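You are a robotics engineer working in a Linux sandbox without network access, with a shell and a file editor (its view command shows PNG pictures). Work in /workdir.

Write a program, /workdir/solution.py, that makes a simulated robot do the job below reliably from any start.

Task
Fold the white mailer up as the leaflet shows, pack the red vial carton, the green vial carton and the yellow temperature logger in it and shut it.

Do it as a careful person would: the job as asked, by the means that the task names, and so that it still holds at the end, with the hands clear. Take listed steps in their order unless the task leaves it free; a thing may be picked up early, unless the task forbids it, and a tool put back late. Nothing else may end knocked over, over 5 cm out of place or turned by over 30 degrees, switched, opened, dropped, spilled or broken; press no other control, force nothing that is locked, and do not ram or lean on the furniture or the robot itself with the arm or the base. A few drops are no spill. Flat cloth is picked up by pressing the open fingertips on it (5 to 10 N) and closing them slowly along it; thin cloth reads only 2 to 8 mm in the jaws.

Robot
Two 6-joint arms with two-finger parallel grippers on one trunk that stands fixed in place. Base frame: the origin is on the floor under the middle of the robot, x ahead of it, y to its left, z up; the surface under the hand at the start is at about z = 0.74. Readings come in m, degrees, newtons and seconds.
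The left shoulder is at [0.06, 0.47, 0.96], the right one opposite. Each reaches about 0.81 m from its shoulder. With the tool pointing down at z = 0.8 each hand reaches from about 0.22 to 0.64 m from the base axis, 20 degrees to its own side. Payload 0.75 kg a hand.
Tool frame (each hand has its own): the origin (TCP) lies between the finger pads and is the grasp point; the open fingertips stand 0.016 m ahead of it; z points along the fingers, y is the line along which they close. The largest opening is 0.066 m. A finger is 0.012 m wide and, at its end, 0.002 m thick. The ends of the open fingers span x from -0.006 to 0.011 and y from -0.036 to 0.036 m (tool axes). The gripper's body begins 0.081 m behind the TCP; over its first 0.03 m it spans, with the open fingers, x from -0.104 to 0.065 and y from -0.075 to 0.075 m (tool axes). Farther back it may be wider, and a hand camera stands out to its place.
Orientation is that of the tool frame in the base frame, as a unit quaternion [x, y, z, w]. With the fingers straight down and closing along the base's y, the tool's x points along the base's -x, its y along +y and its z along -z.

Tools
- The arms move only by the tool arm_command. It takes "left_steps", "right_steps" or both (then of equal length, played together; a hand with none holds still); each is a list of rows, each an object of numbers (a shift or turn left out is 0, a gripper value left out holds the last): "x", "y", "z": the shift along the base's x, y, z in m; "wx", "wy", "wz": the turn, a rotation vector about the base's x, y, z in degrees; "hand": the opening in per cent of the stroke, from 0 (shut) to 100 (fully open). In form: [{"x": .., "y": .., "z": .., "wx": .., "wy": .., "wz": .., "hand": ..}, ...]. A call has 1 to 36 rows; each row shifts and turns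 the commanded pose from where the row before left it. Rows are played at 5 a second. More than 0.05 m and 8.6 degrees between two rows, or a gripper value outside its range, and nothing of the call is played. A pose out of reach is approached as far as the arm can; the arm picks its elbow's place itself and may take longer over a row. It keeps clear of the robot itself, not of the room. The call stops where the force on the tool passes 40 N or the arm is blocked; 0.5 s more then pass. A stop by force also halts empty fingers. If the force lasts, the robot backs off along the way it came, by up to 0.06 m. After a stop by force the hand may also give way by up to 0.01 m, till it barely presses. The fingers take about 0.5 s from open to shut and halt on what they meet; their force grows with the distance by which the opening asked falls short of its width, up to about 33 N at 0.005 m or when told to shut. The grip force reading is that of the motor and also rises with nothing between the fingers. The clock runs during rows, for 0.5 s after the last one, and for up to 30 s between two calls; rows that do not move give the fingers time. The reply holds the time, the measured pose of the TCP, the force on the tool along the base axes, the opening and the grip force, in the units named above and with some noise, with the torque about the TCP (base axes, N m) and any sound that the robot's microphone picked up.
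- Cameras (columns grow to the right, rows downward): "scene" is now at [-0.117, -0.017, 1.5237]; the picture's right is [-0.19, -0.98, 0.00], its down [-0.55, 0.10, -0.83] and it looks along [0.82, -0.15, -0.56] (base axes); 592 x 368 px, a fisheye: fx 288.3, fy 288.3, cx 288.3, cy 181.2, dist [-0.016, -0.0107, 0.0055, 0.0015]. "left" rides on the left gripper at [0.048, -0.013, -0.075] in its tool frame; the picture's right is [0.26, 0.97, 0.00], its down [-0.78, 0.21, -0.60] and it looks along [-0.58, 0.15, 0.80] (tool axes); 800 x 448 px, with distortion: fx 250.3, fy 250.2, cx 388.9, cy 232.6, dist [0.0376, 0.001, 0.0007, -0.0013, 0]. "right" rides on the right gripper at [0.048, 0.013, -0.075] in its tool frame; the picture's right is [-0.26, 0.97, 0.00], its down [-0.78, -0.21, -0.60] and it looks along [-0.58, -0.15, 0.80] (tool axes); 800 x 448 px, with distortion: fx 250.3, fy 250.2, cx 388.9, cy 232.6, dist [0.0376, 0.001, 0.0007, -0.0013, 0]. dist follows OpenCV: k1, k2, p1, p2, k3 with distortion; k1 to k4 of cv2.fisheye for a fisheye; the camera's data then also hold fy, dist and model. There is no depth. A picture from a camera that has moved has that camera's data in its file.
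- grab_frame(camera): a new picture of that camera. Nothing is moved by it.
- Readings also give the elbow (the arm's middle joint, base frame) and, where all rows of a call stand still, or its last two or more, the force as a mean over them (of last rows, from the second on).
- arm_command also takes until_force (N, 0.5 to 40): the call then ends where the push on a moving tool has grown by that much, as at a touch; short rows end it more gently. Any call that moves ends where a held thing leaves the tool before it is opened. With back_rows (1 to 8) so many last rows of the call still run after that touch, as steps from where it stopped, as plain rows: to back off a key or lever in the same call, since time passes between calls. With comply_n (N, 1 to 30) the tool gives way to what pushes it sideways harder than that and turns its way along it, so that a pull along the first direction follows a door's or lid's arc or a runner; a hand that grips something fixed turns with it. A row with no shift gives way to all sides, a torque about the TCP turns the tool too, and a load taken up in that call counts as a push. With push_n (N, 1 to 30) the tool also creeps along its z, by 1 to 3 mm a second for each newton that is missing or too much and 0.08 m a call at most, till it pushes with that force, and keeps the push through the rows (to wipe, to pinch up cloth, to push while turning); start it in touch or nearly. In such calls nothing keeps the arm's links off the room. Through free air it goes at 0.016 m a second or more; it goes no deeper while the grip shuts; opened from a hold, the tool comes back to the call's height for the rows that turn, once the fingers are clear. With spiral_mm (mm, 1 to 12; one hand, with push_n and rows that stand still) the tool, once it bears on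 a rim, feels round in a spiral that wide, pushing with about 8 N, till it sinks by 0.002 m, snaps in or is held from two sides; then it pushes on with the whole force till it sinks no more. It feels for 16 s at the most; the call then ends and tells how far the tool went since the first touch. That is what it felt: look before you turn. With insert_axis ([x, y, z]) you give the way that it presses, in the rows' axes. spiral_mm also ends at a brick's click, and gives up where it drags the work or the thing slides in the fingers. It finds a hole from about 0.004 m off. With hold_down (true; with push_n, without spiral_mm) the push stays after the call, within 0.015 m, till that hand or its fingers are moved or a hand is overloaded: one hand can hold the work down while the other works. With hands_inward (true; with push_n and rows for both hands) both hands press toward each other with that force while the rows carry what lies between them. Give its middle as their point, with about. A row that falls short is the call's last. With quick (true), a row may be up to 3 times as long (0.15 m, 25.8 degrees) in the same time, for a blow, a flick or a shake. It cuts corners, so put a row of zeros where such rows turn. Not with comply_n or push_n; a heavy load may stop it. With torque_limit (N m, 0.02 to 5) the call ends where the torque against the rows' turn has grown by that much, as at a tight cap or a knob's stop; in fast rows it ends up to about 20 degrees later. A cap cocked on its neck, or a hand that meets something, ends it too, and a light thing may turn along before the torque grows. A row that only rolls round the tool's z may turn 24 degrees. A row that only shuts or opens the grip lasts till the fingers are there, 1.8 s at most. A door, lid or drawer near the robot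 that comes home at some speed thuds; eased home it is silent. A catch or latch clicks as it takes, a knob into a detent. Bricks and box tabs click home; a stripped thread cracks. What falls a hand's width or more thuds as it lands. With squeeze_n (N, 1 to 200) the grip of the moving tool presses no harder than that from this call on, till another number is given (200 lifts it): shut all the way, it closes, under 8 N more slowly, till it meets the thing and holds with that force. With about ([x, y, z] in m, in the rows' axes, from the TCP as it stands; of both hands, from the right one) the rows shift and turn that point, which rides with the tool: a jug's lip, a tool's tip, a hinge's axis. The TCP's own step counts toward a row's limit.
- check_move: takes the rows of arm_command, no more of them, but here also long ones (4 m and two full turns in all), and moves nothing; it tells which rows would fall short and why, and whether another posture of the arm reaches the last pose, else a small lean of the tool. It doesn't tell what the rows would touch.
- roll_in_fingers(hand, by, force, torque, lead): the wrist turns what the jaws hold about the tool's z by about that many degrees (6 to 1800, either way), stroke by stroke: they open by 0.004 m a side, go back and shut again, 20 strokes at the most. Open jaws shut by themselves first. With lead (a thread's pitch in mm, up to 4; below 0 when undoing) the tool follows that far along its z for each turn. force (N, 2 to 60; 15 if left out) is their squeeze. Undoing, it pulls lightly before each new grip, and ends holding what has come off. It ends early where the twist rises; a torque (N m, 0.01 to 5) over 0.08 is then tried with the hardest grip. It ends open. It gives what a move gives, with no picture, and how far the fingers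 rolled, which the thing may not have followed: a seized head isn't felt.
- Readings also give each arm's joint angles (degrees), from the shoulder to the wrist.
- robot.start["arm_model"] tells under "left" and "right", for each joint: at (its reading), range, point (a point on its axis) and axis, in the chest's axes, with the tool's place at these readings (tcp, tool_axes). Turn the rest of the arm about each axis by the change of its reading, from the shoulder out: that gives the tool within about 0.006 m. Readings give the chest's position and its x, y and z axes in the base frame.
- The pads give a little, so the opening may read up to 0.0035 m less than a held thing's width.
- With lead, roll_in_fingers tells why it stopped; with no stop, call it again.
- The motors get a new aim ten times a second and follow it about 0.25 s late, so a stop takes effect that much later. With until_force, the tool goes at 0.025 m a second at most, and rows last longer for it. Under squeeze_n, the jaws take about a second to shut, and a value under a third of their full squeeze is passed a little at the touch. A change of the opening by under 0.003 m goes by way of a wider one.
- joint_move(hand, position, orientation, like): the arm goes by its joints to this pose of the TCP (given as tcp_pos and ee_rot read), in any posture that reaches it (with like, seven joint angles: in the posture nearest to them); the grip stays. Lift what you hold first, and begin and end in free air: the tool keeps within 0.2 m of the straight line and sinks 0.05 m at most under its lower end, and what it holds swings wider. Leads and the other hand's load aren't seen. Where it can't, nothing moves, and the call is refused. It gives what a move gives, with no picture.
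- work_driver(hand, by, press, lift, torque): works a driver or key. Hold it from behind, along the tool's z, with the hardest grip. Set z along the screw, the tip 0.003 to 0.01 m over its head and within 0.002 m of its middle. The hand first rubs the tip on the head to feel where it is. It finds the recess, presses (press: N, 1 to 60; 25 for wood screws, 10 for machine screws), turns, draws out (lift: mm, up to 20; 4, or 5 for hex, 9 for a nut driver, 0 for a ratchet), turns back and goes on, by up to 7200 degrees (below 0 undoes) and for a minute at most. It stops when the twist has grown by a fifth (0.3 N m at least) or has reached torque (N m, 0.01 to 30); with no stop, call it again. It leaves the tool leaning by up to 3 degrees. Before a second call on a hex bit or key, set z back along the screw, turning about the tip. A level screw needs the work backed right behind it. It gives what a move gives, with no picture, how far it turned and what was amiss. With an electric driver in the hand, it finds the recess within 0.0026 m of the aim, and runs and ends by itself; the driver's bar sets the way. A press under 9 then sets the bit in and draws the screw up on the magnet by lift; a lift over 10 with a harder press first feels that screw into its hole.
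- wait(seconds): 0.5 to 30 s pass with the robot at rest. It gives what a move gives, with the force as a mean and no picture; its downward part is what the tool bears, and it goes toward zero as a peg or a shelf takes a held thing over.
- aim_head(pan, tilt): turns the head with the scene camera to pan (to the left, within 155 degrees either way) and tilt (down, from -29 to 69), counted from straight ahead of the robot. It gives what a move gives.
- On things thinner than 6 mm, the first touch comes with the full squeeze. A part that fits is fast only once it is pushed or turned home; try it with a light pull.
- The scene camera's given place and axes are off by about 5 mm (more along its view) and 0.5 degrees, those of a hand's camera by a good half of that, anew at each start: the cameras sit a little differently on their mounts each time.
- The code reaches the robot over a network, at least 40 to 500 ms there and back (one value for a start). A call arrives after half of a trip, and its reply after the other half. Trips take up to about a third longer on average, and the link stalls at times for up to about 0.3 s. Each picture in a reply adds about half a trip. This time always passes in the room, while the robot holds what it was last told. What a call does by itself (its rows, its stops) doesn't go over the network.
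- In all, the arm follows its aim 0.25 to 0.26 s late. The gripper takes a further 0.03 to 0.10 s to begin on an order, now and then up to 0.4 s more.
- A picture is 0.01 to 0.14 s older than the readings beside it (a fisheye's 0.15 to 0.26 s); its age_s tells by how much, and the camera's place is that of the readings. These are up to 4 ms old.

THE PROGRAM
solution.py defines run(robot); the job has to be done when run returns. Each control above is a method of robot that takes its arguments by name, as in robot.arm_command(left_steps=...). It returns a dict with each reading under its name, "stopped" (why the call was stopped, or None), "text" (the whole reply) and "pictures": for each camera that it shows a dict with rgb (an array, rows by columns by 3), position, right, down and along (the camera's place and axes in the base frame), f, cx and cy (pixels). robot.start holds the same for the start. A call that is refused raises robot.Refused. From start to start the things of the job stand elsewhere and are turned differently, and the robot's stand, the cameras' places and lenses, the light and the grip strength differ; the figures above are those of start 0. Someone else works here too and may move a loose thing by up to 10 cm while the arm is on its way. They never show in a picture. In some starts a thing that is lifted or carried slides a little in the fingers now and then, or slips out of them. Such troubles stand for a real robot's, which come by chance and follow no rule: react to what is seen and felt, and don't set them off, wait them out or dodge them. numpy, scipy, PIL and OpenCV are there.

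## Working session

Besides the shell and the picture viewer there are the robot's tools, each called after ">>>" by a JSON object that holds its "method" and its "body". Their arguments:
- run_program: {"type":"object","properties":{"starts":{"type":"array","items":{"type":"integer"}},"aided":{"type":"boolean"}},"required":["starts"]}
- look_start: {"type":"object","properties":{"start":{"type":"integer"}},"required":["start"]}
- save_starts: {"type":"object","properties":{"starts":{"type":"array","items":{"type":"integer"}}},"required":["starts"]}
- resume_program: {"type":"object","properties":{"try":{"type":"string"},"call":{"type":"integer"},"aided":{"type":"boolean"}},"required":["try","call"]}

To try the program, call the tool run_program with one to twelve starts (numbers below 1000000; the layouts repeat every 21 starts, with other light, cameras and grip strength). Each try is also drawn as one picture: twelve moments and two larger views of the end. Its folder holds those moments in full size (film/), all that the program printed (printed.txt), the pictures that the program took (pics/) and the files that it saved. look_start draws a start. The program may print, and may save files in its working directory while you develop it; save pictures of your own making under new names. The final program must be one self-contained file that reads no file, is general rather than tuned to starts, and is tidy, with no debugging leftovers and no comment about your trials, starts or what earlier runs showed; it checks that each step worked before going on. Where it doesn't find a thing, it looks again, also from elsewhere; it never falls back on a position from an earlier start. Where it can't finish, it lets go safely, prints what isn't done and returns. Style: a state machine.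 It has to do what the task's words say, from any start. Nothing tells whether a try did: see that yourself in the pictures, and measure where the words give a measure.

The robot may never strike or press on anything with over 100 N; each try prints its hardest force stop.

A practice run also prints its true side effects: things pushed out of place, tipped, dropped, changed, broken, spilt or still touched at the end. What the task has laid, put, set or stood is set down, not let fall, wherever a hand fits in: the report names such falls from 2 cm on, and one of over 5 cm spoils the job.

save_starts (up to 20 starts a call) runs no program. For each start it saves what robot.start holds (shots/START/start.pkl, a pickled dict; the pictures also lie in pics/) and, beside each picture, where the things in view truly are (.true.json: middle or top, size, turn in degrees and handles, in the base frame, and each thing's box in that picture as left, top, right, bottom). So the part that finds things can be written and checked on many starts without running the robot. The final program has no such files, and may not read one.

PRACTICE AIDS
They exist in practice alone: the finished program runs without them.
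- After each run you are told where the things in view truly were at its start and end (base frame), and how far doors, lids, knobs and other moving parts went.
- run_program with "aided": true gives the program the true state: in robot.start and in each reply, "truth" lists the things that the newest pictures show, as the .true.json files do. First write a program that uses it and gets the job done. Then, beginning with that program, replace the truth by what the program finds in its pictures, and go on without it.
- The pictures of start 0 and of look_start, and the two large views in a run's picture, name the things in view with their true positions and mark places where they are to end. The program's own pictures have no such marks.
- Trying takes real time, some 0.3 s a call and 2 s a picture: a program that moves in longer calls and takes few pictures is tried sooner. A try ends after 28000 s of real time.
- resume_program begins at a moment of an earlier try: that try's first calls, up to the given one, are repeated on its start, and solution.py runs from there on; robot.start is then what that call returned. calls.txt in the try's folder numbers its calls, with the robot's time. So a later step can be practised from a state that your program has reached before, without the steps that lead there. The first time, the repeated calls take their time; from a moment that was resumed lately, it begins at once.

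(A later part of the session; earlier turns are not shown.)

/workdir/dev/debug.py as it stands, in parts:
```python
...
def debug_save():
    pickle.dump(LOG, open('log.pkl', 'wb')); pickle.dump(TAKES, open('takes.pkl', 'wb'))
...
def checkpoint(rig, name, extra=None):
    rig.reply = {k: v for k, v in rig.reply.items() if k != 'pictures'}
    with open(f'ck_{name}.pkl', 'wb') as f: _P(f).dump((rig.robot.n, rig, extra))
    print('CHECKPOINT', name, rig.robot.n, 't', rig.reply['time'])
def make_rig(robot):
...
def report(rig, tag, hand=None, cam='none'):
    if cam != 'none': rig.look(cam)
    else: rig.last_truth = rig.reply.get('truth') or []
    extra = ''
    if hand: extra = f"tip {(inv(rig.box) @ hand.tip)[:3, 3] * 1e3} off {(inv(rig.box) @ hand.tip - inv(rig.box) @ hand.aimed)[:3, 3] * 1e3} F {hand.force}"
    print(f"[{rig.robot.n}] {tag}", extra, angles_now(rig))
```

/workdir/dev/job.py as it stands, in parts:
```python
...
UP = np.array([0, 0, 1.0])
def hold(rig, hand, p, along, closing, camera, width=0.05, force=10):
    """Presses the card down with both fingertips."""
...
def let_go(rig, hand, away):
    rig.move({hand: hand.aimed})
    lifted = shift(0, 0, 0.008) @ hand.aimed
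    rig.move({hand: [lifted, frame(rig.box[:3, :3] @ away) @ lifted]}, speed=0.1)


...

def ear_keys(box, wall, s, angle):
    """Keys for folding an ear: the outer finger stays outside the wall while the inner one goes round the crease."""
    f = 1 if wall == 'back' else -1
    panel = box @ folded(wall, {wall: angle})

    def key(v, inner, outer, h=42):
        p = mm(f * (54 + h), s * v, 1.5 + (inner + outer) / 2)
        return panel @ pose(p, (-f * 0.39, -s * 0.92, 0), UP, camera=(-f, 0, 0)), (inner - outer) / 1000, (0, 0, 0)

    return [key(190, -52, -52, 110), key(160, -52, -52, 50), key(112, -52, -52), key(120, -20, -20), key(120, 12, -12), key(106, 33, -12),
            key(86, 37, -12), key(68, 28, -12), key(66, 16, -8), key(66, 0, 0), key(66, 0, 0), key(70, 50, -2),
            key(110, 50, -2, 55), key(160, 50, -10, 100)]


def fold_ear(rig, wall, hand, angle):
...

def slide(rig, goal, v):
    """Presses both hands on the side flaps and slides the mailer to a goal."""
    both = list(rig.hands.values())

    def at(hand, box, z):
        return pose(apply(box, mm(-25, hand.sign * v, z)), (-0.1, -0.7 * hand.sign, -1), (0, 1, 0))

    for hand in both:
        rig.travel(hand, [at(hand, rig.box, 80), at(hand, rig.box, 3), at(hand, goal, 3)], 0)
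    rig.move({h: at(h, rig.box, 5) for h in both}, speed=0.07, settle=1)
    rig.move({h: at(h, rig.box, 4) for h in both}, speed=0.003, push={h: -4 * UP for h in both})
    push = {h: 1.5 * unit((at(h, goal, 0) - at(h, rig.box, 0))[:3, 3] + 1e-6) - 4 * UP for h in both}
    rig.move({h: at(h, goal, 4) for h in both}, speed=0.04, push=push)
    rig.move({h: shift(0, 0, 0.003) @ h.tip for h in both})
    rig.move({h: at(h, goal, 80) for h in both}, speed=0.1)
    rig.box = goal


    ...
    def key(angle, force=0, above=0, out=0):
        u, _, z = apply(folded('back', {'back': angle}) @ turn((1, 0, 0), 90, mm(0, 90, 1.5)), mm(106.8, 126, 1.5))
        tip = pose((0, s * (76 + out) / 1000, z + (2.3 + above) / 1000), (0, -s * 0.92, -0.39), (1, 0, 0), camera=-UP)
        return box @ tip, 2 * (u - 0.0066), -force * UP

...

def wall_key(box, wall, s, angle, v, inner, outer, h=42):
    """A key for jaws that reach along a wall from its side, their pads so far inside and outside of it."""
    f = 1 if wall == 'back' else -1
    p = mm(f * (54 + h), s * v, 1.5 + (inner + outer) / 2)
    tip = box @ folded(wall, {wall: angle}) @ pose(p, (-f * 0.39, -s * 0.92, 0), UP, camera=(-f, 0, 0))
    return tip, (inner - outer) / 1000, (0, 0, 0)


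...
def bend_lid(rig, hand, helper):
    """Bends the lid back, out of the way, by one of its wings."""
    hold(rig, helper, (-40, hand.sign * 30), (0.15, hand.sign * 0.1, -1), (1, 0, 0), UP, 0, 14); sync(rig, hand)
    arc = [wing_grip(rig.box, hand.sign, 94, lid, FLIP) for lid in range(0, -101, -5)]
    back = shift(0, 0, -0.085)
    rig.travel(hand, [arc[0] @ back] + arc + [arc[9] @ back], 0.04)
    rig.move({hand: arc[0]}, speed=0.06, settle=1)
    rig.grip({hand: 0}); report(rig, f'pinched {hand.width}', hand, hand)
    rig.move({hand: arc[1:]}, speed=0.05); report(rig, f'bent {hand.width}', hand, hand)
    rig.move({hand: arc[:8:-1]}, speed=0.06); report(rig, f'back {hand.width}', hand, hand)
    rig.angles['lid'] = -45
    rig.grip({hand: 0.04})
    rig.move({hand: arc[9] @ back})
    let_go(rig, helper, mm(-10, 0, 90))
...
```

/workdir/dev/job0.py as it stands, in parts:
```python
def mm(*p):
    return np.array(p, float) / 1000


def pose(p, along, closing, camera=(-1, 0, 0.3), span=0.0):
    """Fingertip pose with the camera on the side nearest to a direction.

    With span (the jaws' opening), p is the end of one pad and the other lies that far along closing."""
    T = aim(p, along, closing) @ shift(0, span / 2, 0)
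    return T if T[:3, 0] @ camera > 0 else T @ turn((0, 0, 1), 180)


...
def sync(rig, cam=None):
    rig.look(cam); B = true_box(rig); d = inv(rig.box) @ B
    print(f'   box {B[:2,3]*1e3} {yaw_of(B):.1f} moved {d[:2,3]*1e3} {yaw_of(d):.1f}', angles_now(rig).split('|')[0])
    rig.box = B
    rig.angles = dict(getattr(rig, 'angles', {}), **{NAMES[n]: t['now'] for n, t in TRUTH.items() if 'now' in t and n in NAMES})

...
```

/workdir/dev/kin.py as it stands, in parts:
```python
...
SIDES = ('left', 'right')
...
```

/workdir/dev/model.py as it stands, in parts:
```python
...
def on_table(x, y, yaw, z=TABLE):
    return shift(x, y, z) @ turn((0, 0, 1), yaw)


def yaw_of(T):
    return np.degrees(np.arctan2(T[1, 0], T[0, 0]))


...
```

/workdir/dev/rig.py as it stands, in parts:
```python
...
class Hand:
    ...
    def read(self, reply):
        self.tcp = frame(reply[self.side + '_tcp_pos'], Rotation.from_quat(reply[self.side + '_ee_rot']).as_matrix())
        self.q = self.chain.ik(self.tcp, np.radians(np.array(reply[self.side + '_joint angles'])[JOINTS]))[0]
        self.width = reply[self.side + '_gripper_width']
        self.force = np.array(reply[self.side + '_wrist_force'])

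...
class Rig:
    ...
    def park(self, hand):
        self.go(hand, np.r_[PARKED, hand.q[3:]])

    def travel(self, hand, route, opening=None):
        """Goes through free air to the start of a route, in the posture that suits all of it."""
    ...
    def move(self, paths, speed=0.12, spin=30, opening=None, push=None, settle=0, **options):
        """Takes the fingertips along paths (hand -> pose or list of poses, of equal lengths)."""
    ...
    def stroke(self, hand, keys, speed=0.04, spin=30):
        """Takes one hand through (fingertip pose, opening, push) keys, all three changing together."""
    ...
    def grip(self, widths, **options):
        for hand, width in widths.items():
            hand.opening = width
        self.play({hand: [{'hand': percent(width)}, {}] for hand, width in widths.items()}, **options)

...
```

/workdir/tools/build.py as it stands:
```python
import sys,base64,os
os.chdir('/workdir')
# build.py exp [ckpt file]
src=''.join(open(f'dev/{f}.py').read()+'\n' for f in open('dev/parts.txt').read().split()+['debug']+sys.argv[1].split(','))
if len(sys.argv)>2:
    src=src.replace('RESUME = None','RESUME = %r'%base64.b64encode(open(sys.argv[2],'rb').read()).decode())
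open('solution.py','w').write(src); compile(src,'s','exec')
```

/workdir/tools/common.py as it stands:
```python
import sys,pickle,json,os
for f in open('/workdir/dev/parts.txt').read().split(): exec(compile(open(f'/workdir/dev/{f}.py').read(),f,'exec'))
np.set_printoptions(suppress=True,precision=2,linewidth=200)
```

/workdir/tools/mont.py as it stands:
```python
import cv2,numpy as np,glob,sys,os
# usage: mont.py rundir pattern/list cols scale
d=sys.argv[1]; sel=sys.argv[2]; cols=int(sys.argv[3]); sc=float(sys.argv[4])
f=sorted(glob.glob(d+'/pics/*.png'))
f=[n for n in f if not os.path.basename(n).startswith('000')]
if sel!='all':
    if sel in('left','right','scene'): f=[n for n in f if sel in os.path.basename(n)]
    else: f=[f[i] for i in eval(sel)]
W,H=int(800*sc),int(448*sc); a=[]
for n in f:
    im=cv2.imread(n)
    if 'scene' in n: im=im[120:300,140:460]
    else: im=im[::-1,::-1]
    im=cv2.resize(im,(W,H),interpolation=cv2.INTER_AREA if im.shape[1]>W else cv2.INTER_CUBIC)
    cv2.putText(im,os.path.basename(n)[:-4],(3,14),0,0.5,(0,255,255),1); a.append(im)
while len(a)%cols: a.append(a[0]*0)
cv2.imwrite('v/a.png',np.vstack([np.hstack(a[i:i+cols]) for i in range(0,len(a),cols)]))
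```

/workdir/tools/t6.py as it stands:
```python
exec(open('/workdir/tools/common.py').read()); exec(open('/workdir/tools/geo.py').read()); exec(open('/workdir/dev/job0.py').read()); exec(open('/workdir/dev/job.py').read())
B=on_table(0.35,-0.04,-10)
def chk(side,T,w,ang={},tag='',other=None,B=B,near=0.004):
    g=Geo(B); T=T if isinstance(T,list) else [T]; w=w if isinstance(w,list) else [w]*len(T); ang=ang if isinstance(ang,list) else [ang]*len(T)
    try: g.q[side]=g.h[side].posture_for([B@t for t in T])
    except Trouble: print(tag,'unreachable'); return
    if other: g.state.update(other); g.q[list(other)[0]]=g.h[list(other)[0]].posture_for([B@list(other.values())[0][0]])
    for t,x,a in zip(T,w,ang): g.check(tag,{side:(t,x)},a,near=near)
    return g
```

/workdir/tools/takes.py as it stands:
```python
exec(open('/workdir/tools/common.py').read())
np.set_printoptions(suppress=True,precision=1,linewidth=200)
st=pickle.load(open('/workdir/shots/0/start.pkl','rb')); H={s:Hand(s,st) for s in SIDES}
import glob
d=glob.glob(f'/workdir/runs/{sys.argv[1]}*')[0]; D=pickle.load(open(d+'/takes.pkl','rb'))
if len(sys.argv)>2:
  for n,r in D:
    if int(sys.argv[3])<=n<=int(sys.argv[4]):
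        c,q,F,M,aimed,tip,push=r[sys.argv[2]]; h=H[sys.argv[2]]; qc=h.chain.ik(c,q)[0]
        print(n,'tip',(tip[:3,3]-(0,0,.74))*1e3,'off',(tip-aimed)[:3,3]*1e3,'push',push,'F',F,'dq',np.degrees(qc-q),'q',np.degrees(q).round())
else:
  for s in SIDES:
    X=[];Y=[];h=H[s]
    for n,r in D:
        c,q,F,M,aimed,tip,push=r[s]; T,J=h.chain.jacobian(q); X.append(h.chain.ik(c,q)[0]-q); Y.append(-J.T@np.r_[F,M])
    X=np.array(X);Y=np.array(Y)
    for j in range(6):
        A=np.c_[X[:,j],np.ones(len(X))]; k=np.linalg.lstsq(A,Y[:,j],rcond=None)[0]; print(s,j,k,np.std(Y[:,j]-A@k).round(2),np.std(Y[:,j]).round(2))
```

>>> {"method": "resume_program", "body": {"try": "049_start0", "call": 90, "aided": true}}

```text
start 0: the program ran to its end; ended at 245 s after 102 calls; force stops 0; side effects: none; picture: runs/051_start0/film.png
truly, at the start (base frame, m): white mailer middle [0.323, -0.028, 0.741], turned -106.0 degrees; red vial carton middle [0.319, 0.277, 0.756], turned -115.0 degrees; white mailer inside top [0.327, -0.029, 0.743], turned -106.0 degrees; green vial carton middle [0.436, 0.258, 0.756], turned -93.0 degrees; yellow temperature logger middle [0.35, -0.436, 0.749], turned -130.0 degrees; white mailer left wall top middle [0.367, 0.126, 0.741], turned to 0.0 degrees (shut 90.0, open 0.0); white mailer left outer wall middle [0.358, 0.092, 0.741], turned to -0.0 degrees (shut 90.0, open 0.0); white mailer left front ear middle [0.274, 0.105, 0.741], turned to -0.0 degrees (shut 90.0, open 0.0); white mailer left inner wall middle [0.377, 0.159, 0.741], turned to 0.0 degrees (shut 90.0, open 0.0); white mailer right back ear middle [0.372, -0.16, 0.741], turned to 0.0 degrees (shut 90.0, open 0.0); white mailer right outer wall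 middle [0.288, -0.148, 0.741], turned to -0.0 degrees (shut 90.0, open 0.0); white mailer right wall top middle [0.278, -0.181, 0.741], turned to 0.0 degrees (shut 90.0, open 0.0); white mailer left back ear middle [0.435, 0.058, 0.741], turned to 0.0 degrees (shut 90.0, open 0.0); white mailer right inner wall middle [0.269, -0.214, 0.741], turned to 0.0 degrees (shut 90.0, open 0.0); white mailer back wall middle [0.405, -0.051, 0.741], turned to -0.0 degrees (shut 90.0, open 0.0); white mailer front wall middle [0.241, -0.004, 0.741], turned to 0.0 degrees (shut 90.0, open 0.0)
truly, at the end (base frame, m): white mailer middle [0.368, -0.034, 0.741], turned -86.0 degrees; red vial carton middle [0.319, 0.277, 0.756], turned -115.0 degrees; white mailer inside top [0.372, -0.034, 0.743], turned -86.0 degrees; yellow temperature logger middle [0.35, -0.436, 0.749], turned -130.0 degrees; white mailer front wall middle [0.317, -0.038, 0.773], turned to 95.1 degrees (shut 90.0, open 0.0); white mailer left inner wall middle [0.353, 0.159, 0.742], turned to -0.0 degrees (shut 90.0, open 0.0); white mailer left wall top middle [0.355, 0.125, 0.742], turned to 0.3 degrees (shut 90.0, open 0.0); white mailer left front ear middle [0.294, 0.069, 0.773], turned to -38.0 degrees (shut 90.0, open 0.0); white mailer right front ear middle [0.31, -0.148, 0.773], turned to -38.0 degrees (shut 90.0, open 0.0); white mailer left outer wall middle [0.358, 0.091, 0.742], turned to 0.0 degrees (shut 90.0, open 0.0); white mailer left lid wing middle [0.456, 0.078, 0.841], turned to 8.2 degrees (shut 90.0, open 0.0); white mailer left back ear middle [0.43, 0.08, 0.77], turned to -37.8 degrees (shut 90.0, open 0.0); white mailer back wall middle [0.424, -0.03, 0.773], turned to 85.5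 degrees (shut 90.0, open 0.0); white mailer right outer wall middle [0.378, -0.159, 0.741], turned to -0.0 degrees (shut 90.0, open 0.0); white mailer right wall top middle [0.38, -0.193, 0.742], turned to 1.0 degrees (shut 90.0, open 0.0); white mailer lid middle [0.466, -0.026, 0.838], turned to -45.0 degrees (shut 90.0, open 0.0)
truly, parts that move: white mailer left wall top turns from 90 (shut) to 0 (open) degrees: 0 at the start, -0.1 to 0.3 on the way, 0.3 at the end; white mailer left outer wall turns from 90 (shut) to 0 (open) degrees: -0 at the start, -0 to 1.2 on the way, 0 at the end; white mailer left front ear turns from 90 (shut) to 0 (open) degrees: -0 at the start, -77.2 to 49.7 on the way, -38 at the end; white mailer left inner wall turns from 90 (shut) to 0 (open) degrees: 0 at the start, -0.1 to 0 on the way, -0 at the end; white mailer right back ear turns from 90 (shut) to 0 (open) degrees: 0 at the start, -38 to 0 on the way, -37.8 at the end; white mailer right outer wall turns from 90 (shut) to 0 (open) degrees: -0 at the start, -2.9 to 0.4 on the way, -0 at the end; white mailer right wall top turns from 90 (shut) to 0 (open) degrees: 0 at the start, 0 to 1.6 on the way, 1 at the end; white mailer left back ear turns from 90 (shut) to 0 (open) degrees: 0 at the start, -37.9 to 0 on the way, -37.8 at the end
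nt 0.0018 tip [108.   92.4  64.9] off [5.3 3.2 2.6] F [-6.5  7.7  6.6] Lwing=24 Lback ear=-38 back=90 lid=-94 | box 347 -33 0 -1 t0
[124] back 0.0019 tip [ 85.9  91.2 104.5] off [ 3.3  1.5 -1.4] F [ 9.9 -4.  -0.4] Lwing=16 Lback ear=-38 back=92 lid=-45 | box 347 -33 0 -2 t0
   box [347.  -33.8] -1.4 moved [0.1 0.2] 2.5 Lwing=8 Lback ear=-38 back=89 lid=-45 
   box [347.  -33.8] -1.4 moved [0. 0.] -0.0 Lwing=8 Lback ear=-38 back=89 lid=-45 
CHECKPOINT bent 130 t 167.2
[143] top tip [-85.   91.1  29. ] off [-1.  11.4 -8.4] F [-7.9 22.5  6.6] Lfront ear=31 back=87 Lback ear=-38 Rback ear=-38 | box 347 -39 0 -1 t0
[151] top tip [-86.6  80.6  34.6] off [-2.6  0.9 -2.8] F [-6.5 10.2  1.6] Lfront ear=50 back=87 Lback ear=-38 Rback ear=-38 | box 347 -39 0 -1 t0
   box [347.3 -38.4] -1.2 moved [ 0.4 -4.6] 0.2 Lfront ear=22 back=87 Lback ear=-38 
[162] pinched 0.0019 [ 52.7  33.2 126.7 121.9  34.5 -67.2] tip [-103.1   94.9    9.4] off [-0.1 -1.6  1.6] F [ 0.9 -0.6  6.6] Lfront ear=41 back=87 Lback ear=-38 | box 347 -38 1 -1 t0
[170] laid w 0.0021 tip [-14.1  94.3  37.5] off [ 0.4 -2.6  6.6] F [-5.8  0.7 21.8] Lfront ear=-37 Rfront ear=-8 Rback ear=-38 Lback ear=-38 front=142 Lwing=8 | box 349 -39 1 -2 t0
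   box [353.  -36.1] 1.0 moved [5.6 2.5] 2.1 Lfront ear=-38 Lback ear=-38 front=147 Rfront ear=-24 Lwing=8 Rback ear=-38 
[178] press tip [-14.1 -16.9  26.9] off [-5.1 -1.9 -4.5] F [-10.8 -10.2  17.4] Lfront ear=-37 front=150 back=87 Lback ear=-38 Rfront ear=-30 Lwing=8 lid=-45 | box 356 -34 0 3 t0
[182] off tip [-12.4 -16.9  24.7] off [-3.4 -1.8 -6.7] F [-3.9 -3.3 14.1] front=153 back=87 Rfront ear=-45 Lfront ear=-46 lid=-45 Lwing=8 Lback ear=-38 | box 356 -34 0 3 t0
[184] press 153 tip [-11.1 -16.8  22.1] off [-4.5 -1.8 -5.3] F [-4.3 -1.8 21.4] front=156 back=87 Rfront ear=-54 Lfront ear=-54 lid=-45 Lwing=8 Lback ear=-38 | box 356 -34 0 3 t0
[186] press 157 tip [ -9.4 -17.3  17.5] off [-4.6 -2.3 -6.5] F [-5.7 -4.3 23. ] front=162 back=87 Rfront ear=-72 Lfront ear=-72 lid=-45 Lwing=8 Lback ear=-38 | box 356 -34 0 3 t0
[188] press 160 tip [ -9.  -17.   16.3] off [-5.2 -2.  -5.1] F [-7.  -3.7 27. ] front=163 back=87 Rfront ear=-77 Lfront ear=-77 lid=-45 Lwing=8 Lback ear=-38 | box 356 -34 0 3 t0
   box [367.8 -34. ] 4.5 moved [14.9  1.8] 3.5 front=95 Lfront ear=-38 Rfront ear=-38 Lwing=8 Lback ear=-38 back=86 lid=-45 
   box [367.8 -34. ] 4.5 moved [0. 0.] -0.0 front=95 Lfront ear=-38 Rfront ear=-38 Lwing=8 Lback ear=-38 back=86 lid=-45 
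CHECKPOINT front 192 t 244.2
```

```bash
cd /workdir; cut -c1-200 runs/051_start0/printed.txt
```

```text
   box [321.1 -34. ] -12.5 moved [-0.1 -0.1] -0.0 Lback ear=-38 Rback ear=-38 
   box [347.  -34.1] -3.8 moved [-18.6   3.3] 4.2 Lback ear=-38 Rback ear=-38 
CHECKPOINT slid 105 t 134.6
   box [346.8 -34. ] -3.9 moved [-0.2  0.1] -0.0 Lback ear=-38 back=94 
[120] pinched 0.0017 tip [ 47.1  87.7 117.2] off [ 0.9 -2.3 -0. ] F [-4.2  3.   4.2] Lback ear=-38 back=94 | box 346 -35 0 -4 t0
[122] bent 0.0018 tip [108.   92.4  64.9] off [5.3 3.2 2.6] F [-6.5  7.7  6.6] Lwing=24 Lback ear=-38 back=90 lid=-94 | box 347 -33 0 -1 t0
[124] back 0.0019 tip [ 85.9  91.2 104.5] off [ 3.3  1.5 -1.4] F [ 9.9 -4.  -0.4] Lwing=16 Lback ear=-38 back=92 lid=-45 | box 347 -33 0 -2 t0
   box [347.  -33.8] -1.4 moved [0.1 0.2] 2.5 Lwing=8 Lback ear=-38 back=89 lid=-45 
   box [347.  -33.8] -1.4 moved [0. 0.] -0.0 Lwing=8 Lback ear=-38 back=89 lid=-45 
CHECKPOINT bent 130 t 167.2
[143] top tip [-85.   91.1  29. ] off [-1.  11.4 -8.4] F [-7.9 22.5  6.6] Lfront ear=31 back=87 Lback ear=-38 Rback ear=-38 | box 347 -39 0 -1 t0
[151] top tip [-86.6  80.6  34.6] off [-2.6  0.9 -2.8] F [-6.5 10.2  1.6] Lfront ear=50 back=87 Lback ear=-38 Rback ear=-38 | box 347 -39 0 -1 t0
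   box [347.3 -38.4] -1.2 moved [ 0.4 -4.6] 0.2 Lfront ear=22 back=87 Lback ear=-38 
[162] pinched 0.0019 [ 52.7  33.2 126.7 121.9  34.5 -67.2] tip [-103.1   94.9    9.4] off [-0.1 -1.6  1.6] F [ 0.9 -0.6  6.6] Lfront ear=41 back=87 Lback ear=-38 | box 347 -38 1 -1 t0
[170] laid w 0.0021 tip [-14.1  94.3  37.5] off [ 0.4 -2.6  6.6] F [-5.8  0.7 21.8] Lfront ear=-37 Rfront ear=-8 Rback ear=-38 Lback ear=-38 front=142 Lwing=8 | box 349 -39 1 -2 t0
   box [353.  -36.1] 1.0 moved [5.6 2.5] 2.1 Lfront ear=-38 Lback ear=-38 front=147 Rfront ear=-24 Lwing=8 Rback ear=-38 
[178] press tip [-14.1 -16.9  26.9] off [-5.1 -1.9 -4.5] F [-10.8 -10.2  17.4] Lfront ear=-37 front=150 back=87 Lback ear=-38 Rfront ear=-30 Lwing=8 lid=-45 | box 356 -34 0 3 t0
[182] off tip [-12.4 -16.9  24.7] off [-3.4 -1.8 -6.7] F [-3.9 -3.3 14.1] front=153 back=87 Rfront ear=-45 Lfront ear=-46 lid=-45 Lwing=8 Lback ear=-38 | box 356 -34 0 3 t0
[184] press 153 tip [-11.1 -16.8  22.1] off [-4.5 -1.8 -5.3] F [-4.3 -1.8 21.4] front=156 back=87 Rfront ear=-54 Lfront ear=-54 lid=-45 Lwing=8 Lback ear=-38 | box 356 -34 0 3 t0
[186] press 157 tip [ -9.4 -17.3  17.5] off [-4.6 -2.3 -6.5] F [-5.7 -4.3 23. ] front=162 back=87 Rfront ear=-72 Lfront ear=-72 lid=-45 Lwing=8 Lback ear=-38 | box 356 -34 0 3 t0
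[188] press 160 tip [ -9.  -17.   16.3] off [-5.2 -2.  -5.1] F [-7.  -3.7 27. ] front=163 back=87 Rfront ear=-77 Lfront ear=-77 lid=-45 Lwing=8 Lback ear=-38 | box 356 -34 0 3 t0
   box [367.8 -34. ] 4.5 moved [14.9  1.8] 3.5 front=95 Lfront ear=-38 Rfront ear=-38 Lwing=8 Lback ear=-38 back=86 lid=-45 
   box [367.8 -34. ] 4.5 moved [0. 0.] -0.0 front=95 Lfront ear=-38 Rfront ear=-38 Lwing=8 Lback ear=-38 back=86 lid=-45 
CHECKPOINT front 192 t 244.2
```

```bash
cd /workdir
cat > dev/e4.py <<'E'
def run(robot):
  try:
    rig,_=make_rig(robot); L,R=rig.left,rig.right
    hold(rig,R,(-4,-18),(0,0,-1),(0,1,0),(1,0,0),0.055,13); sync(rig)
    fold_ear(rig,'front',L,92); sync(rig,L)
    fold_ear(rig,'back',L,92); sync(rig,L)
    let_go(rig,R,mm(-10,-30,110)); rig.park(R)
    hold(rig,L,(-4,18),(0,0,-1),(0,1,0),(1,0,0),0.055,13); sync(rig)
    checkpoint(rig,'lears')
    fold_ear(rig,'front',R,92); sync(rig,R)
    fold_ear(rig,'back',R,92); sync(rig,R)
    checkpoint(rig,'ears')
  finally: debug_save()
E
python3 tools/build.py job0,job,e4 runs/051_start0/ck_front.pkl
cat > tools/t7.py <<'E'
exec(open('/workdir/tools/t6.py').read())
B=on_table(0.368,-0.034,4.5)
I=np.eye(4)
E={'back':90,'front':92,'lid':-45}
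for side,s in (('left',1),('right',-1)):
 for wall in ('front','back'):
  K=ear_keys(I,wall,s,92)[:5]
  chk(side,[k[0] for k in K],[k[1] for k in K],[dict(E,**{f'{side} {wall} ear':a}) for a in (-38,-38,-38,-20,20)],wall,B=B)
E
python3 tools/t7.py | cut -c1-150
```

```text
front L q[ 35  17 149 -57 -58  16] deck 168
front L q[ 41  33 142 -47 -64   6] deck 168
front L q[ 48  36 135 -41 -60   9] deck 172
front L q[ 42  37 132 -49 -59  12] [left front ear:f+0 -9]
front L q[ 39  37 129 -53 -58  14] [left front ear:f+0 -14]
back L q[ 16  33 110 -87 -59  38]
back L q[ 20  43 105 -81 -57  32]
back L q[ 26  47  99 -77 -54  34]
back L q[ 27  44 107 -72 -54  28] [left back ear:f-0 -10]
back L q[ 29  43 111 -69 -55  24] [left back ear:f-0 -14]
front R q[ 10  18 144 -93 -67  22]
front R q[ 17  33 141 -81 -66   9]
front R q[ 27  35 137 -71 -64  10]
front R q[ 23  37 132 -77 -64  14] [right front ear:f-0 -9]
front R q[ 22  38 128 -80 -64  18] [right front ear:f-0 -14]
back R q[   8   39   98 -104  -71   45]
back R q[ 11  48  95 -99 -67  39]
back R q[ 17  50  92 -95 -64  40]
back R q[ 17  46 101 -92 -64  34] [right back ear:f+0 -10]
back R q[ 18  45 106 -90 -63  30] [right back ear:f+0 -14]
```

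```bash
cd /workdir; sed -i 's/push={h: -4 \* UP for h in both}/push={h: -7 * UP for h in both}/; s/push = {h: 1.5 \* unit((at(h, goal, 0) - at(h, rig.box, 0))\[:3, 3\] + 1e-6) - 4 \* UP/push = {h: 2.5 * unit((at(h, goal, 0) - at(h, rig.box, 0))[:3, 3] + 1e-6) - 7 * UP/' dev/job.py; sed -i 's/^    hold(rig,R,(-4,-18)/    slide(rig,on_table(0.39,-0.04,-3),140); sync(rig)\n&/' dev/e4.py; python3 tools/build.py job0,job,e4 runs/051_start0/ck_front.pkl
```

```text
(no output)
```

>>> {"method": "resume_program", "body": {"try": "051_start0", "call": 192, "aided": true}}

```text
start 0: the program crashed; ended at 306 s after 38 calls; force stops 0; side effects: none; picture: runs/052_start0/film.png
truly, at the start (base frame, m): white mailer middle [0.323, -0.028, 0.741], turned -106.0 degrees; red vial carton middle [0.319, 0.277, 0.756], turned -115.0 degrees; white mailer inside top [0.327, -0.029, 0.743], turned -106.0 degrees; green vial carton middle [0.436, 0.258, 0.756], turned -93.0 degrees; yellow temperature logger middle [0.35, -0.436, 0.749], turned -130.0 degrees; white mailer left wall top middle [0.367, 0.126, 0.741], turned to 0.0 degrees (shut 90.0, open 0.0); white mailer left outer wall middle [0.358, 0.092, 0.741], turned to -0.0 degrees (shut 90.0, open 0.0); white mailer left front ear middle [0.274, 0.105, 0.741], turned to -0.0 degrees (shut 90.0, open 0.0); white mailer left inner wall middle [0.377, 0.159, 0.741], turned to 0.0 degrees (shut 90.0, open 0.0); white mailer right back ear middle [0.372, -0.16, 0.741], turned to 0.0 degrees (shut 90.0, open 0.0); white mailer right outer wall middle [0.288, -0.148, 0.741], turned to -0.0 degrees (shut 90.0, open 0.0); white mailer right wall top middle [0.278, -0.181, 0.741], turned to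 0.0 degrees (shut 90.0, open 0.0); white mailer left back ear middle [0.435, 0.058, 0.741], turned to 0.0 degrees (shut 90.0, open 0.0); white mailer right inner wall middle [0.269, -0.214, 0.741], turned to 0.0 degrees (shut 90.0, open 0.0); white mailer back wall middle [0.405, -0.051, 0.741], turned to -0.0 degrees (shut 90.0, open 0.0); white mailer front wall middle [0.241, -0.004, 0.741], turned to 0.0 degrees (shut 90.0, open 0.0)
truly, at the end (base frame, m): white mailer middle [0.397, -0.052, 0.741], turned -102.0 degrees; red vial carton middle [0.319, 0.277, 0.756], turned -115.0 degrees; white mailer inside top [0.401, -0.053, 0.743], turned -102.0 degrees; green vial carton middle [0.436, 0.258, 0.756], turned -93.0 degrees; yellow temperature logger middle [0.35, -0.436, 0.749], turned -130.0 degrees; white mailer left lid wing middle [0.505, 0.032, 0.845], turned to 9.2 degrees (shut 90.0, open 0.0); white mailer left inner wall middle [0.437, 0.138, 0.742], turned to -0.1 degrees (shut 90.0, open 0.0); white mailer left wall top middle [0.43, 0.104, 0.742], turned to 1.1 degrees (shut 90.0, open 0.0); white mailer left back ear middle [0.445, 0.029, 0.772], turned to 91.2 degrees (shut 90.0, open 0.0); white mailer left outer wall middle [0.423, 0.07, 0.742], turned to 0.0 degrees (shut 90.0, open 0.0); white mailer left front ear middle [0.369, 0.07, 0.772], turned to -2.2 degrees (shut 90.0, open 0.0); white mailer lid middle [0.486, -0.071, 0.842], turned to -43.6 degrees (shut 90.0, open 0.0); white mailer back wall middle [0.45, -0.064, 0.773], turned to 89.5 degrees (shut 90.0, open 0.0); white mailer front wall middle [0.346, -0.041, 0.773], turned to 94.8 degrees (shut 90.0, open 0.0); white mailer tuck flap middle [0.54, -0.083, 0.9], turned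 to -1.1 degrees (shut 90.0, open 0.0); white mailer right lid wing middle [0.464, -0.174, 0.842], turned to 0.1 degrees (shut 90.0, open 0.0)
truly, parts that move: white mailer left wall top turns from 90 (shut) to 0 (open) degrees: 0 at the start, -0.1 to 1.3 on the way, 1.1 at the end; white mailer left outer wall turns from 90 (shut) to 0 (open) degrees: -0 at the start, -0.1 to 1.2 on the way, 0 at the end; white mailer left front ear turns from 90 (shut) to 0 (open) degrees: -0 at the start, -77.2 to 49.7 on the way, -2.2 at the end; white mailer left inner wall turns from 90 (shut) to 0 (open) degrees: 0 at the start, -0.1 to 0 on the way, -0.1 at the end; white mailer right back ear turns from 90 (shut) to 0 (open) degrees: 0 at the start, -38 to 0 on the way, -37.7 at the end; white mailer right outer wall turns from 90 (shut) to 0 (open) degrees: -0 at the start, -2.9 to 0.4 on the way, 0.1 at the end; white mailer right wall top turns from 90 (shut) to 0 (open) degrees: 0 at the start, 0 to 1.6 on the way, 1 at the end; white mailer left back ear turns from 90 (shut) to 0 (open) degrees: 0 at the start, -37.9 to 172 on the way, 91.2 at the end
   box [388.7 -39.9] -1.6 moved [-1.3  0. ] 1.4 Rfront ear=-38 Lfront ear=-38 Rback ear=-38 Lback ear=-38 
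   box [388.7 -39.8] -1.6 moved [0.  0.1] 0.0 front=95 back=84 Lfront ear=-38 Rfront ear=-38 Lback ear=-38 Rback ear=-38 Lwing=8 
[218] off tip [-31.6 159.5  97.6] off [-1.1 -0.5 -3.1] F [ 6.9 -4.2 -9.3] front=95 back=83 Rfront ear=-38 Rback ear=-38 lid=-45 Lback ear=-38 | box 401 -55 0 -13 t0
   box [400.9 -55.2] -13.4 moved [ 12.6 -15.1] -11.8 front=95 back=83 Rfront ear=-38 Rback ear=-38 lid=-45 Lback ear=-38 
[226] off tip [ 29.  161.1  92.4] off [-1.5  1.1 -8.3] F [11.8 -6.1 -8.1] front=95 back=90 Lwing=9 Lback ear=91 Rfront ear=-38 Rback ear=-38 | box 397 -53 0 -12 t0
   box [397.1 -52.7] -12.1 moved [-4.3  1.5] 1.3 front=95 back=90 Lwing=9 Lback ear=91 Rfront ear=-38 Rback ear=-38 
Traceback (most recent call last):
  File "solution.py", line 1227, in run
    hold(rig,L,(-4,18),(0,0,-1),(0,1,0),(1,0,0),0.055,13); sync(rig)
    ~~~~^^^^^^^^^^^^^^^^^^^^^^^^^^^^^^^^^^^^^^^^^^^^^^^^^
  File "solution.py", line 980, in hold
    rig.travel(hand, [off, at(40), at(5)], width)
    ~~~~~~~~~~^^^^^^^^^^^^^^^^^^^^^^^^^^^^^^^^^^^
  File "solution.py", line 623, in travel
    q = hand.posture_for(route)
  File "solution.py", line 498, in posture_for
    raise Trouble(f'the {self.side} hand cannot reach its work')
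<run_path>.Trouble: the left hand cannot reach its work
```

```bash
cd /workdir; python3 tools/takes.py 052 left 208 226 | cut -c1-150; python3 tools/takes.py 052 right 211 218 | cut -c1-100; sed -n 209,219p runs/052_start0/calls.txt; python3 tools/mont.py runs/052_start0 all 3 0.5; ls runs/052_start0/film
```

```text
208 tip [372.8 102.1  77.1] off [ 0.4  0.9 -2.9] push [0. 0. 0.] F [ 3.3 -3.4 -6. ] dq [-0.1 -2.3 -0.3  0.3  0.  -0.3] q [ 36.  28. 105.  49.  43.   1
209 tip [373.  102.   77.6] off [ 0.6  0.8 -2.4] push [0. 0. 0.] F [ 4.5 -3.  -5.9] dq [-0.1 -2.2 -0.4  0.2  0.1 -0.1] q [ 36.  28. 105.  49.  43.   1
210 tip [373. 102.  78.] off [ 0.6  0.8 -2. ] push [0. 0. 0.] F [ 2.9 -2.3 -5.8] dq [-0.1 -2.2 -0.4  0.2  0.1 -0.2] q [ 36.  28. 105.  49.  43.   1.]
211 tip [373.2 101.8  78.3] off [ 0.8  0.7 -1.7] push [0. 0. 0.] F [ 3.8 -2.8 -5.7] dq [-0.1 -2.2 -0.3  0.3  0.  -0.3] q [ 36.  28. 105.  49.  43.   1
213 tip [290.3 154.1 101.7] off [-82.1  52.9  21.7] push [0. 0. 0.] F [ 5.8 -4.2 -8.2] dq [  9.9   2.9 -34.  -53.7  15.4 151.9] q [ 26.  23. 138. -77.
214 tip [287.9  75.9  44.6] off [ 0.6  0.8 -0.7] push [0. 0. 0.] F [-4.1  4.6  5.4] dq [-13.5 -16.9  10.9 -17.4  -1.5   8.6] q [ 40.  38. 128. -60. -5
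215 tip [344.3  30.5  39.6] off [-1.8  1.1 -3.5] push [0. 0. 0.] F [-6.2  7.8  6.3] dq [  0.5  -5.7  16.2   7.8  -5.1 -12.2] q [ 39.  43. 111. -68. -5
216 tip [335.3  28.5  38.3] off [-2.8  0.8 -5.2] push [0. 0. 0.] F [ 3.2 -2.3 -7.6] dq [-1.   0.1 -2.  -1.  -0.1  1.5] q [ 40.  43. 112. -66. -51.  26
217 tip [361.6 120.5  97.6] off [-1.1 -0.5 -3.1] push [0. 0. 0.] F [ 6.9 -4.2 -9.3] dq [14.7 10.1 -9.3 16.6  5.6 -6. ] q [ 26.  31. 121. -82. -58.  32
220 tip [360.3 121.7  98.9] off [-2.3  0.7 -1.9] push [0. 0. 0.] F [ 7.1 -2.  -8.2] dq [-0.2 -2.  -0.3 -0.3 -0.2  0.5] q [ 26.  30. 122. -82. -57.  32
221 tip [540.9 106.4 105.2] off [178.2 -14.6   4.4] push [0. 0. 0.] F [-16.7   4.8   3.9] dq [  7.7 -29.3  61.7  27.9  16.1 -31.5] q [  18.   57.   60
222 tip [527.2  29.7  39.8] off [-1.4  0.3 -5.5] push [0. 0. 0.] F [-15.8   8.7   6.5] dq [ -7.9 -12.4  10.6  -3.   -7.3  -1.2] q [  26.   70.   48. -
223 tip [461.8   5.2  38.3] off [ 1.8  4.6 -4.9] push [0. 0. 0.] F [-11.1  11.5   6.4] dq [ -5.5   9.4 -22.3  -7.7  -7.4  11.5] q [ 31.  60.  70. -99.
224 tip [468.5   2.5  38.7] off [ 1.1  5.7 -4.8] push [0. 0. 0.] F [-14.8  12.4   6.9] dq [ 0.8 -1.7  2.4  1.3  1.  -1.7] q [  31.   61.   66. -100.  
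225 tip [466.6  94.8  92.4] off [-1.2  1.4 -8.3] push [0. 0. 0.] F [11.8 -6.1 -8.1] dq [  9.6  13.8 -18.6   4.    6.3   5.2] q [  22.   47.   84. -104
211 tip [382.6 -58.3   1.2] off [-1.5 -0.5 -3.8] push [  0.   0. -13.] F [ 5.8  8.5 13.1] dq [-0.2 -
213 tip [382.6 -58.4   1.2] off [-1.5 -0.6 -3.8] push [  0.   0. -13.] F [ 4.   8.2 13.4] dq [-0.2  
214 tip [382.5 -58.5   1.2] off [-1.6 -0.7 -3.8] push [  0.   0. -13.] F [ 4.4  8.5 13.4] dq [-0.2  
215 tip [395.4 -71.8   1.2] off [ 11.3 -14.1  -3.8] push [  0.   0. -13.] F [ 8.4 -2.8 14.8] dq [ 1.
216 tip [394.8 -71.3   1.2] off [ 10.7 -13.5  -3.8] push [  0.   0. -13.] F [ 7.1 -2.3 14.8] dq [ 1.
217 tip [393.3 -69.1   1.3] off [  9.1 -11.3  -3.7] push [  0.   0. -13.] F [ 5.6 -2.  13.3] dq [ 1.
209 269.2 s arm_command
210 270.2 s arm_command
211 271.5 s arm_command
212 271.6 s grab_frame
213 275.1 s joint_move
214 277.1 s arm_command
215 281.4 s arm_command
216 283.1 s arm_command
217 286.1 s arm_command
218 286.2 s grab_frame
219 286.4 s grab_frame
00_113s.png
01_129s.png
02_144s.png
03_153s.png
04_171s.png
05_190s.png
06_211s.png
07_235s.png
08_258s.png
09_262s.png
10_286s.png
11_306s.png
```

View /workdir/v/a.png

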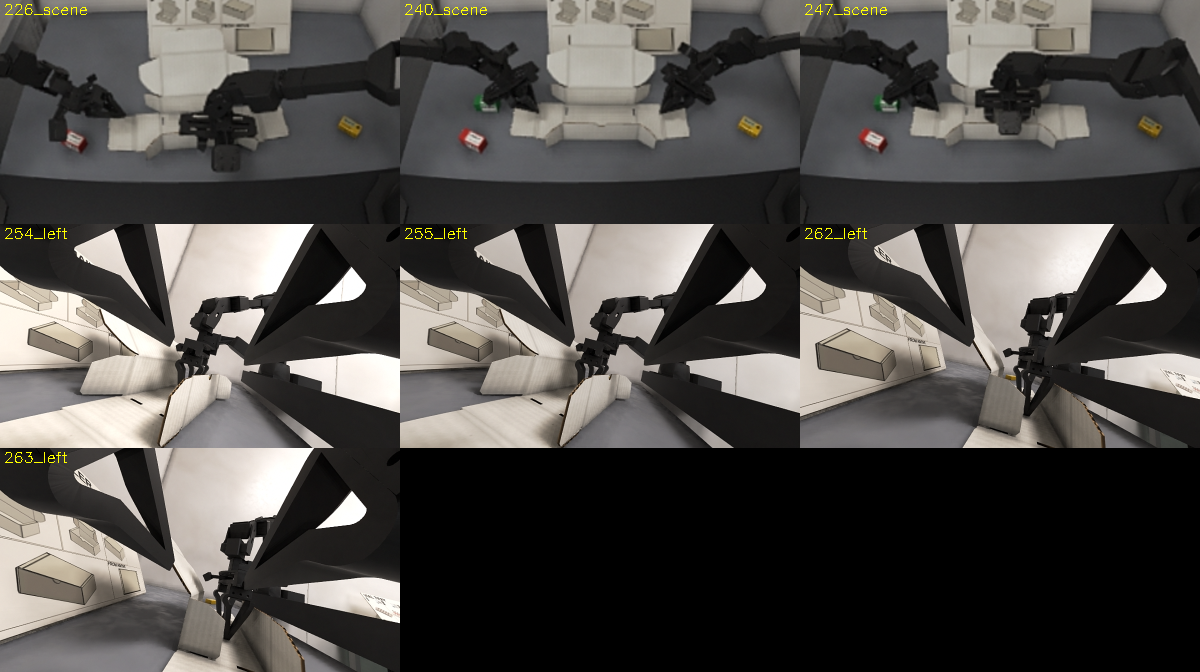

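```bash
cd /workdir
cat > tools/t7.py <<'E'
exec(open('/workdir/tools/t6.py').read())
I=np.eye(4)
E={'back':90,'front':90,'lid':-45,**{f'{a} {b} ear':90 for a in SIDES for b in('front','back')}}
for B in (on_table(0.39,-0.04,0),on_table(0.39,-0.04,-6),on_table(0.39,-0.04,6),on_table(0.39,0,0)):
 for side,s in (('left',1),('right',-1)):
  H=pose(mm(0,s*38,3),(0,-s*0.25,-1),(1,0,0),UP)
  chk(side,[H],0.052,E,f'{B[1,3]} {yaw_of(B):.0f}',B=B,near=0.008,other={SIDES[s>0]:(pose(mm(0,-s*96,26),(0,0,-1),(0,1,0)),0.01)})
E
python3 tools/t7.py | cut -c1-190
```

```text
-0.04 0 L q[ 52  51  69  11  49 135] [floor:f-0 -28] [front:f+2 -9] [back:f-2 -9] [lid:f-3 -0] [left front ear:f+3 5] [left back ear:f-3 5] [left wing:rail -17] HANDS 24
-0.04 0 R q[ 46  41  89  15  40 125] [floor:f-0 -28] [front:f-2 -9] [back:f+2 -9] [lid:f+3 -0] [right front ear:f-3 5] [right back ear:f+3 5] [right wing:rail -16] HANDS 24
-0.04 -6 L q[ 51  53  66  13  52 128] [floor:f+0 -28] [front:f+2 -9] [back:f-2 -9] [lid:f-3 -0] [left front ear:f+3 5] [left back ear:f-3 5] [left wing:rail -17] HANDS 24
-0.04 -6 R q[ 46  40  91  14  38 132] [floor:f-0 -28] [front:f-2 -9] [back:f+2 -9] [lid:f+3 -0] [right front ear:f-3 5] [right back ear:f+3 5] [right wing:rail -16] HANDS 24
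-0.04 6 L q[ 52  50  71  10  47 142] [floor:f-0 -28] [front:f+2 -9] [back:f-2 -9] [lid:f-3 -0] [left front ear:f+3 5] [left back ear:f-3 5] [left wing:rail -17] HANDS 24
-0.04 6 R q[ 45  42  87  16  43 118] [floor:f-0 -28] [front:f-2 -9] [back:f+2 -9] [lid:f+3 -0] [right front ear:f-3 5] [right back ear:f+3 5] [right wing:rail -16] HANDS 24
0.0 0 L q[ 49  46  80  13  44 130] [floor:f-0 -28] [front:f+2 -9] [back:f-2 -9] [lid:f-3 -0] [left front ear:f+3 5] [left back ear:f-3 5] [left wing:rail -17] HANDS 24
0.0 0 R q[ 49  46  80  13  44 130] [floor:f-0 -28] [front:f-2 -9] [back:f+2 -9] [lid:f+3 -0] [right front ear:f-3 5] [right back ear:f+3 5] [right wing:rail -16] HANDS 24
```

```bash
cd /workdir; python3 - <<'E'
s=open('dev/job.py').read()
a=s.index("def ear_keys(box"); b=s.index("def slide(")
s=s[:a]+'''EAR = [(190, -52, -52, 110), (160, -52, -52, 50), (112, -52, -52), (124, -20, -20), (126, 12, -12), (111, 34, -12),
       (86, 39, -12), (66, 30, -12), (64, 16, -8), (64, 0, 0), (64, 0, 0), (68, 50, -1), (110, 50, -1, 55), (160, 50, -10, 100)]


def ear_keys(box, wall, s, angle):
    """Keys for folding an ear: the outer finger stays outside the wall while the inner one goes round the crease."""
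    return [wall_key(box, wall, s, angle, *key) for key in EAR]


def fold_ear(rig, wall, hand, angle):
    keys = ear_keys(rig.box, wall, hand.sign, angle)
    rig.travel(hand, [key[0] for key in keys], 0)
    rig.stroke(hand, keys[1:3], speed=0.08)
    rig.stroke(hand, keys[3:6]); report(rig, 'half', hand, None)
    rig.stroke(hand, keys[6:11]); report(rig, 'flat', hand, None)
    rig.stroke(hand, keys[11:], speed=0.07); report(rig, 'off', hand, hand)


def stand_inside(rig, hand, v=38):
    """Holds the floor down, with the backs of the fingers as stops for the front and back walls."""
    hold(rig, hand, (0, hand.sign * v), (0, -hand.sign * 0.25, -1), (1, 0, 0), UP, 0.03, 13)
    rig.grip({hand: 0.051})


'''+s[b:]
s=s.replace("def wall_key(box, wall, s, angle, v, inner, outer, h=42)","def wall_key(box, wall, s, angle, v, inner, outer, h=40)")
s=s.replace("for lid in range(0, -101, -5)]","for lid in range(0, -114, -5)]").replace("arc[:8:-1]}, speed=0.06); report(rig, f'back","arc[:9:-1]}, speed=0.06); report(rig, f'back").replace("arc + [arc[9] @ back], 0.04)","arc + [arc[10] @ back], 0.04)").replace("rig.move({hand: arc[9] @ back})","rig.move({hand: arc[10] @ back})").replace("rig.angles['lid'] = -45","rig.angles['lid'] = -50")
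open('dev/job.py','w').write(s)
E
cat > dev/e4.py <<'E'
def run(robot):
  try:
    rig,_=make_rig(robot); L,R=rig.left,rig.right
    slide(rig,on_table(0.39,-0.04,-3),140); sync(rig)
    checkpoint(rig,'slid')
    stand_inside(rig,R,25); report(rig,f'in {R.width}',R,R); sync(rig)
    fold_ear(rig,'front',L,91); sync(rig,L)
    fold_ear(rig,'back',L,91); sync(rig,L)
    rig.grip({R:0.03}); let_go(rig,R,mm(0,-25,110)); rig.park(R)
    stand_inside(rig,L); report(rig,f'in {L.width}',L,L); sync(rig)
    checkpoint(rig,'lears')
    fold_ear(rig,'front',R,91); sync(rig,R)
    fold_ear(rig,'back',R,91); sync(rig,R); sync(rig)
    checkpoint(rig,'ears')
  finally: debug_save()
E
python3 tools/build.py job0,job,e4 runs/051_start0/ck_front.pkl
```

```text
(no output)
```

>>> {"method": "resume_program", "body": {"try": "051_start0", "call": 192, "aided": true}}

```text
start 0: the program crashed; ended at 273 s after 20 calls; force stops 0; side effects: none; picture: runs/053_start0/film.png
truly, at the start (base frame, m): white mailer middle [0.323, -0.028, 0.741], turned -106.0 degrees; red vial carton middle [0.319, 0.277, 0.756], turned -115.0 degrees; white mailer inside top [0.327, -0.029, 0.743], turned -106.0 degrees; green vial carton middle [0.436, 0.258, 0.756], turned -93.0 degrees; yellow temperature logger middle [0.35, -0.436, 0.749], turned -130.0 degrees; white mailer left wall top middle [0.367, 0.126, 0.741], turned to 0.0 degrees (shut 90.0, open 0.0); white mailer left outer wall middle [0.358, 0.092, 0.741], turned to -0.0 degrees (shut 90.0, open 0.0); white mailer left front ear middle [0.274, 0.105, 0.741], turned to -0.0 degrees (shut 90.0, open 0.0); white mailer left inner wall middle [0.377, 0.159, 0.741], turned to 0.0 degrees (shut 90.0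, open 0.0); white mailer right back ear middle [0.372, -0.16, 0.741], turned to 0.0 degrees (shut 90.0, open 0.0); white mailer right outer wall middle [0.288, -0.148, 0.741], turned to -0.0 degrees (shut 90.0, open 0.0); white mailer right wall top middle [0.278, -0.181, 0.741], turned to 0.0 degrees (shut 90.0, open 0.0); white mailer left back ear middle [0.435, 0.058, 0.741], turned to 0.0 degrees (shut 90.0, open 0.0); white mailer right inner wall middle [0.269, -0.214, 0.741], turned to 0.0 degrees (shut 90.0, open 0.0); white mailer back wall middle [0.405, -0.051, 0.741], turned to -0.0 degrees (shut 90.0, open 0.0); white mailer front wall middle [0.241, -0.004, 0.741], turned to 0.0 degrees (shut 90.0, open 0.0)
truly, at the end (base frame, m): white mailer middle [0.384, -0.039, 0.741], turned -93.0 degrees; red vial carton middle [0.319, 0.277, 0.756], turned -115.0 degrees; white mailer inside top [0.388, -0.039, 0.743], turned -93.0 degrees; green vial carton middle [0.436, 0.258, 0.756], turned -93.0 degrees; yellow temperature logger middle [0.35, -0.436, 0.749], turned -130.0 degrees; white mailer back wall middle [0.441, -0.042, 0.773], turned to 83.6 degrees (shut 90.0, open 0.0); white mailer front wall middle [0.332, -0.037, 0.773], turned to 94.7 degrees (shut 90.0, open 0.0); white mailer left front ear middle [0.322, 0.072, 0.773], turned to -38.0 degrees (shut 90.0, open 0.0); white mailer left wall top middle [0.391, 0.121, 0.742], turned to 0.6 degrees (shut 90.0, open 0.0); white mailer left outer wall middle [0.389, 0.086, 0.742], turned to 0.0 degrees (shut 90.0, open 0.0); white mailer right outer wall middle [0.378, -0.164, 0.741], turned to 0.0 degrees (shut 90.0, open 0.0); white mailer left inner wall middle [0.392, 0.155, 0.742], turned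 to -0.0 degrees (shut 90.0, open 0.0); white mailer right front ear middle [0.313, -0.145, 0.773], turned to -38.0 degrees (shut 90.0, open 0.0); white mailer left back ear middle [0.46, 0.066, 0.77], turned to -37.8 degrees (shut 90.0, open 0.0); white mailer lid middle [0.485, -0.044, 0.837], turned to -44.9 degrees (shut 90.0, open 0.0); white mailer left lid wing middle [0.488, 0.061, 0.84], turned to 8.2 degrees (shut 90.0, open 0.0)
truly, parts that move: white mailer left wall top turns from 90 (shut) to 0 (open) degrees: 0 at the start, 0 to 0.6 on the way, 0.6 at the end; white mailer left outer wall turns from 90 (shut) to 0 (open) degrees: -0 at the start, -0.1 to 0.1 on the way, 0 at the end; white mailer left front ear turns from 90 (shut) to 0 (open) degrees: -0 at the start, -38 to -0 on the way, -38 at the end; white mailer left inner wall turns from 90 (shut) to 0 (open) degrees: 0 at the start, 0 to 0 on the way, -0 at the end; white mailer right back ear turns from 90 (shut) to 0 (open) degrees: 0 at the start, -37.8 to 0 on the way, -37.8 at the end; white mailer right outer wall turns from 90 (shut) to 0 (open) degrees: -0 at the start, -0.1 to -0 on the way, 0 at the end; white mailer right wall top turns from 90 (shut) to 0 (open) degrees: 0 at the start, 0 to 1 on the way, 1 at the end; white mailer left back ear turns from 90 (shut) to 0 (open) degrees: 0 at the start, -37.8 to 0 on the way, -37.8 at the end
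   box [389.2 -40. ] -2.0 moved [-0.8 -0. ] 1.0 Rfront ear=-38 Lfront ear=-38 Rback ear=-38 Lback ear=-38 
CHECKPOINT slid 205 t 261.9
<212> right hand out of reach, approached as far as the arm can: row 1 (row 1: the arm can't take that pose from this posture; short by 0.0 m and 3.0 degrees)
Traceback (most recent call last):
  File "solution.py", line 1225, in run
    stand_inside(rig,R,25); report(rig,f'in {R.width}',R,R); sync(rig)
    ~~~~~~~~~~~~^^^^^^^^^^
  File "solution.py", line 1110, in stand_inside
    rig.grip({hand: 0.051})
    ~~~~~~~~^^^^^^^^^^^^^^^
  File "solution.py", line 730, in grip
    self.play({hand: [{'hand': percent(width)}, {}] for hand, width in widths.items()}, **options)
    ~~~~~~~~~^^^^^^^^^^^^^^^^^^^^^^^^^^^^^^^^^^^^^^^^^^^^^^^^^^^^^^^^^^^^^^^^^^^^^^^^^^^^^^^^^^^^^
  File "solution.py", line 642, in play
    raise Trouble(f'the arm was stopped ({why})')
<run_path>.Trouble: the arm was stopped (out of reach)
```

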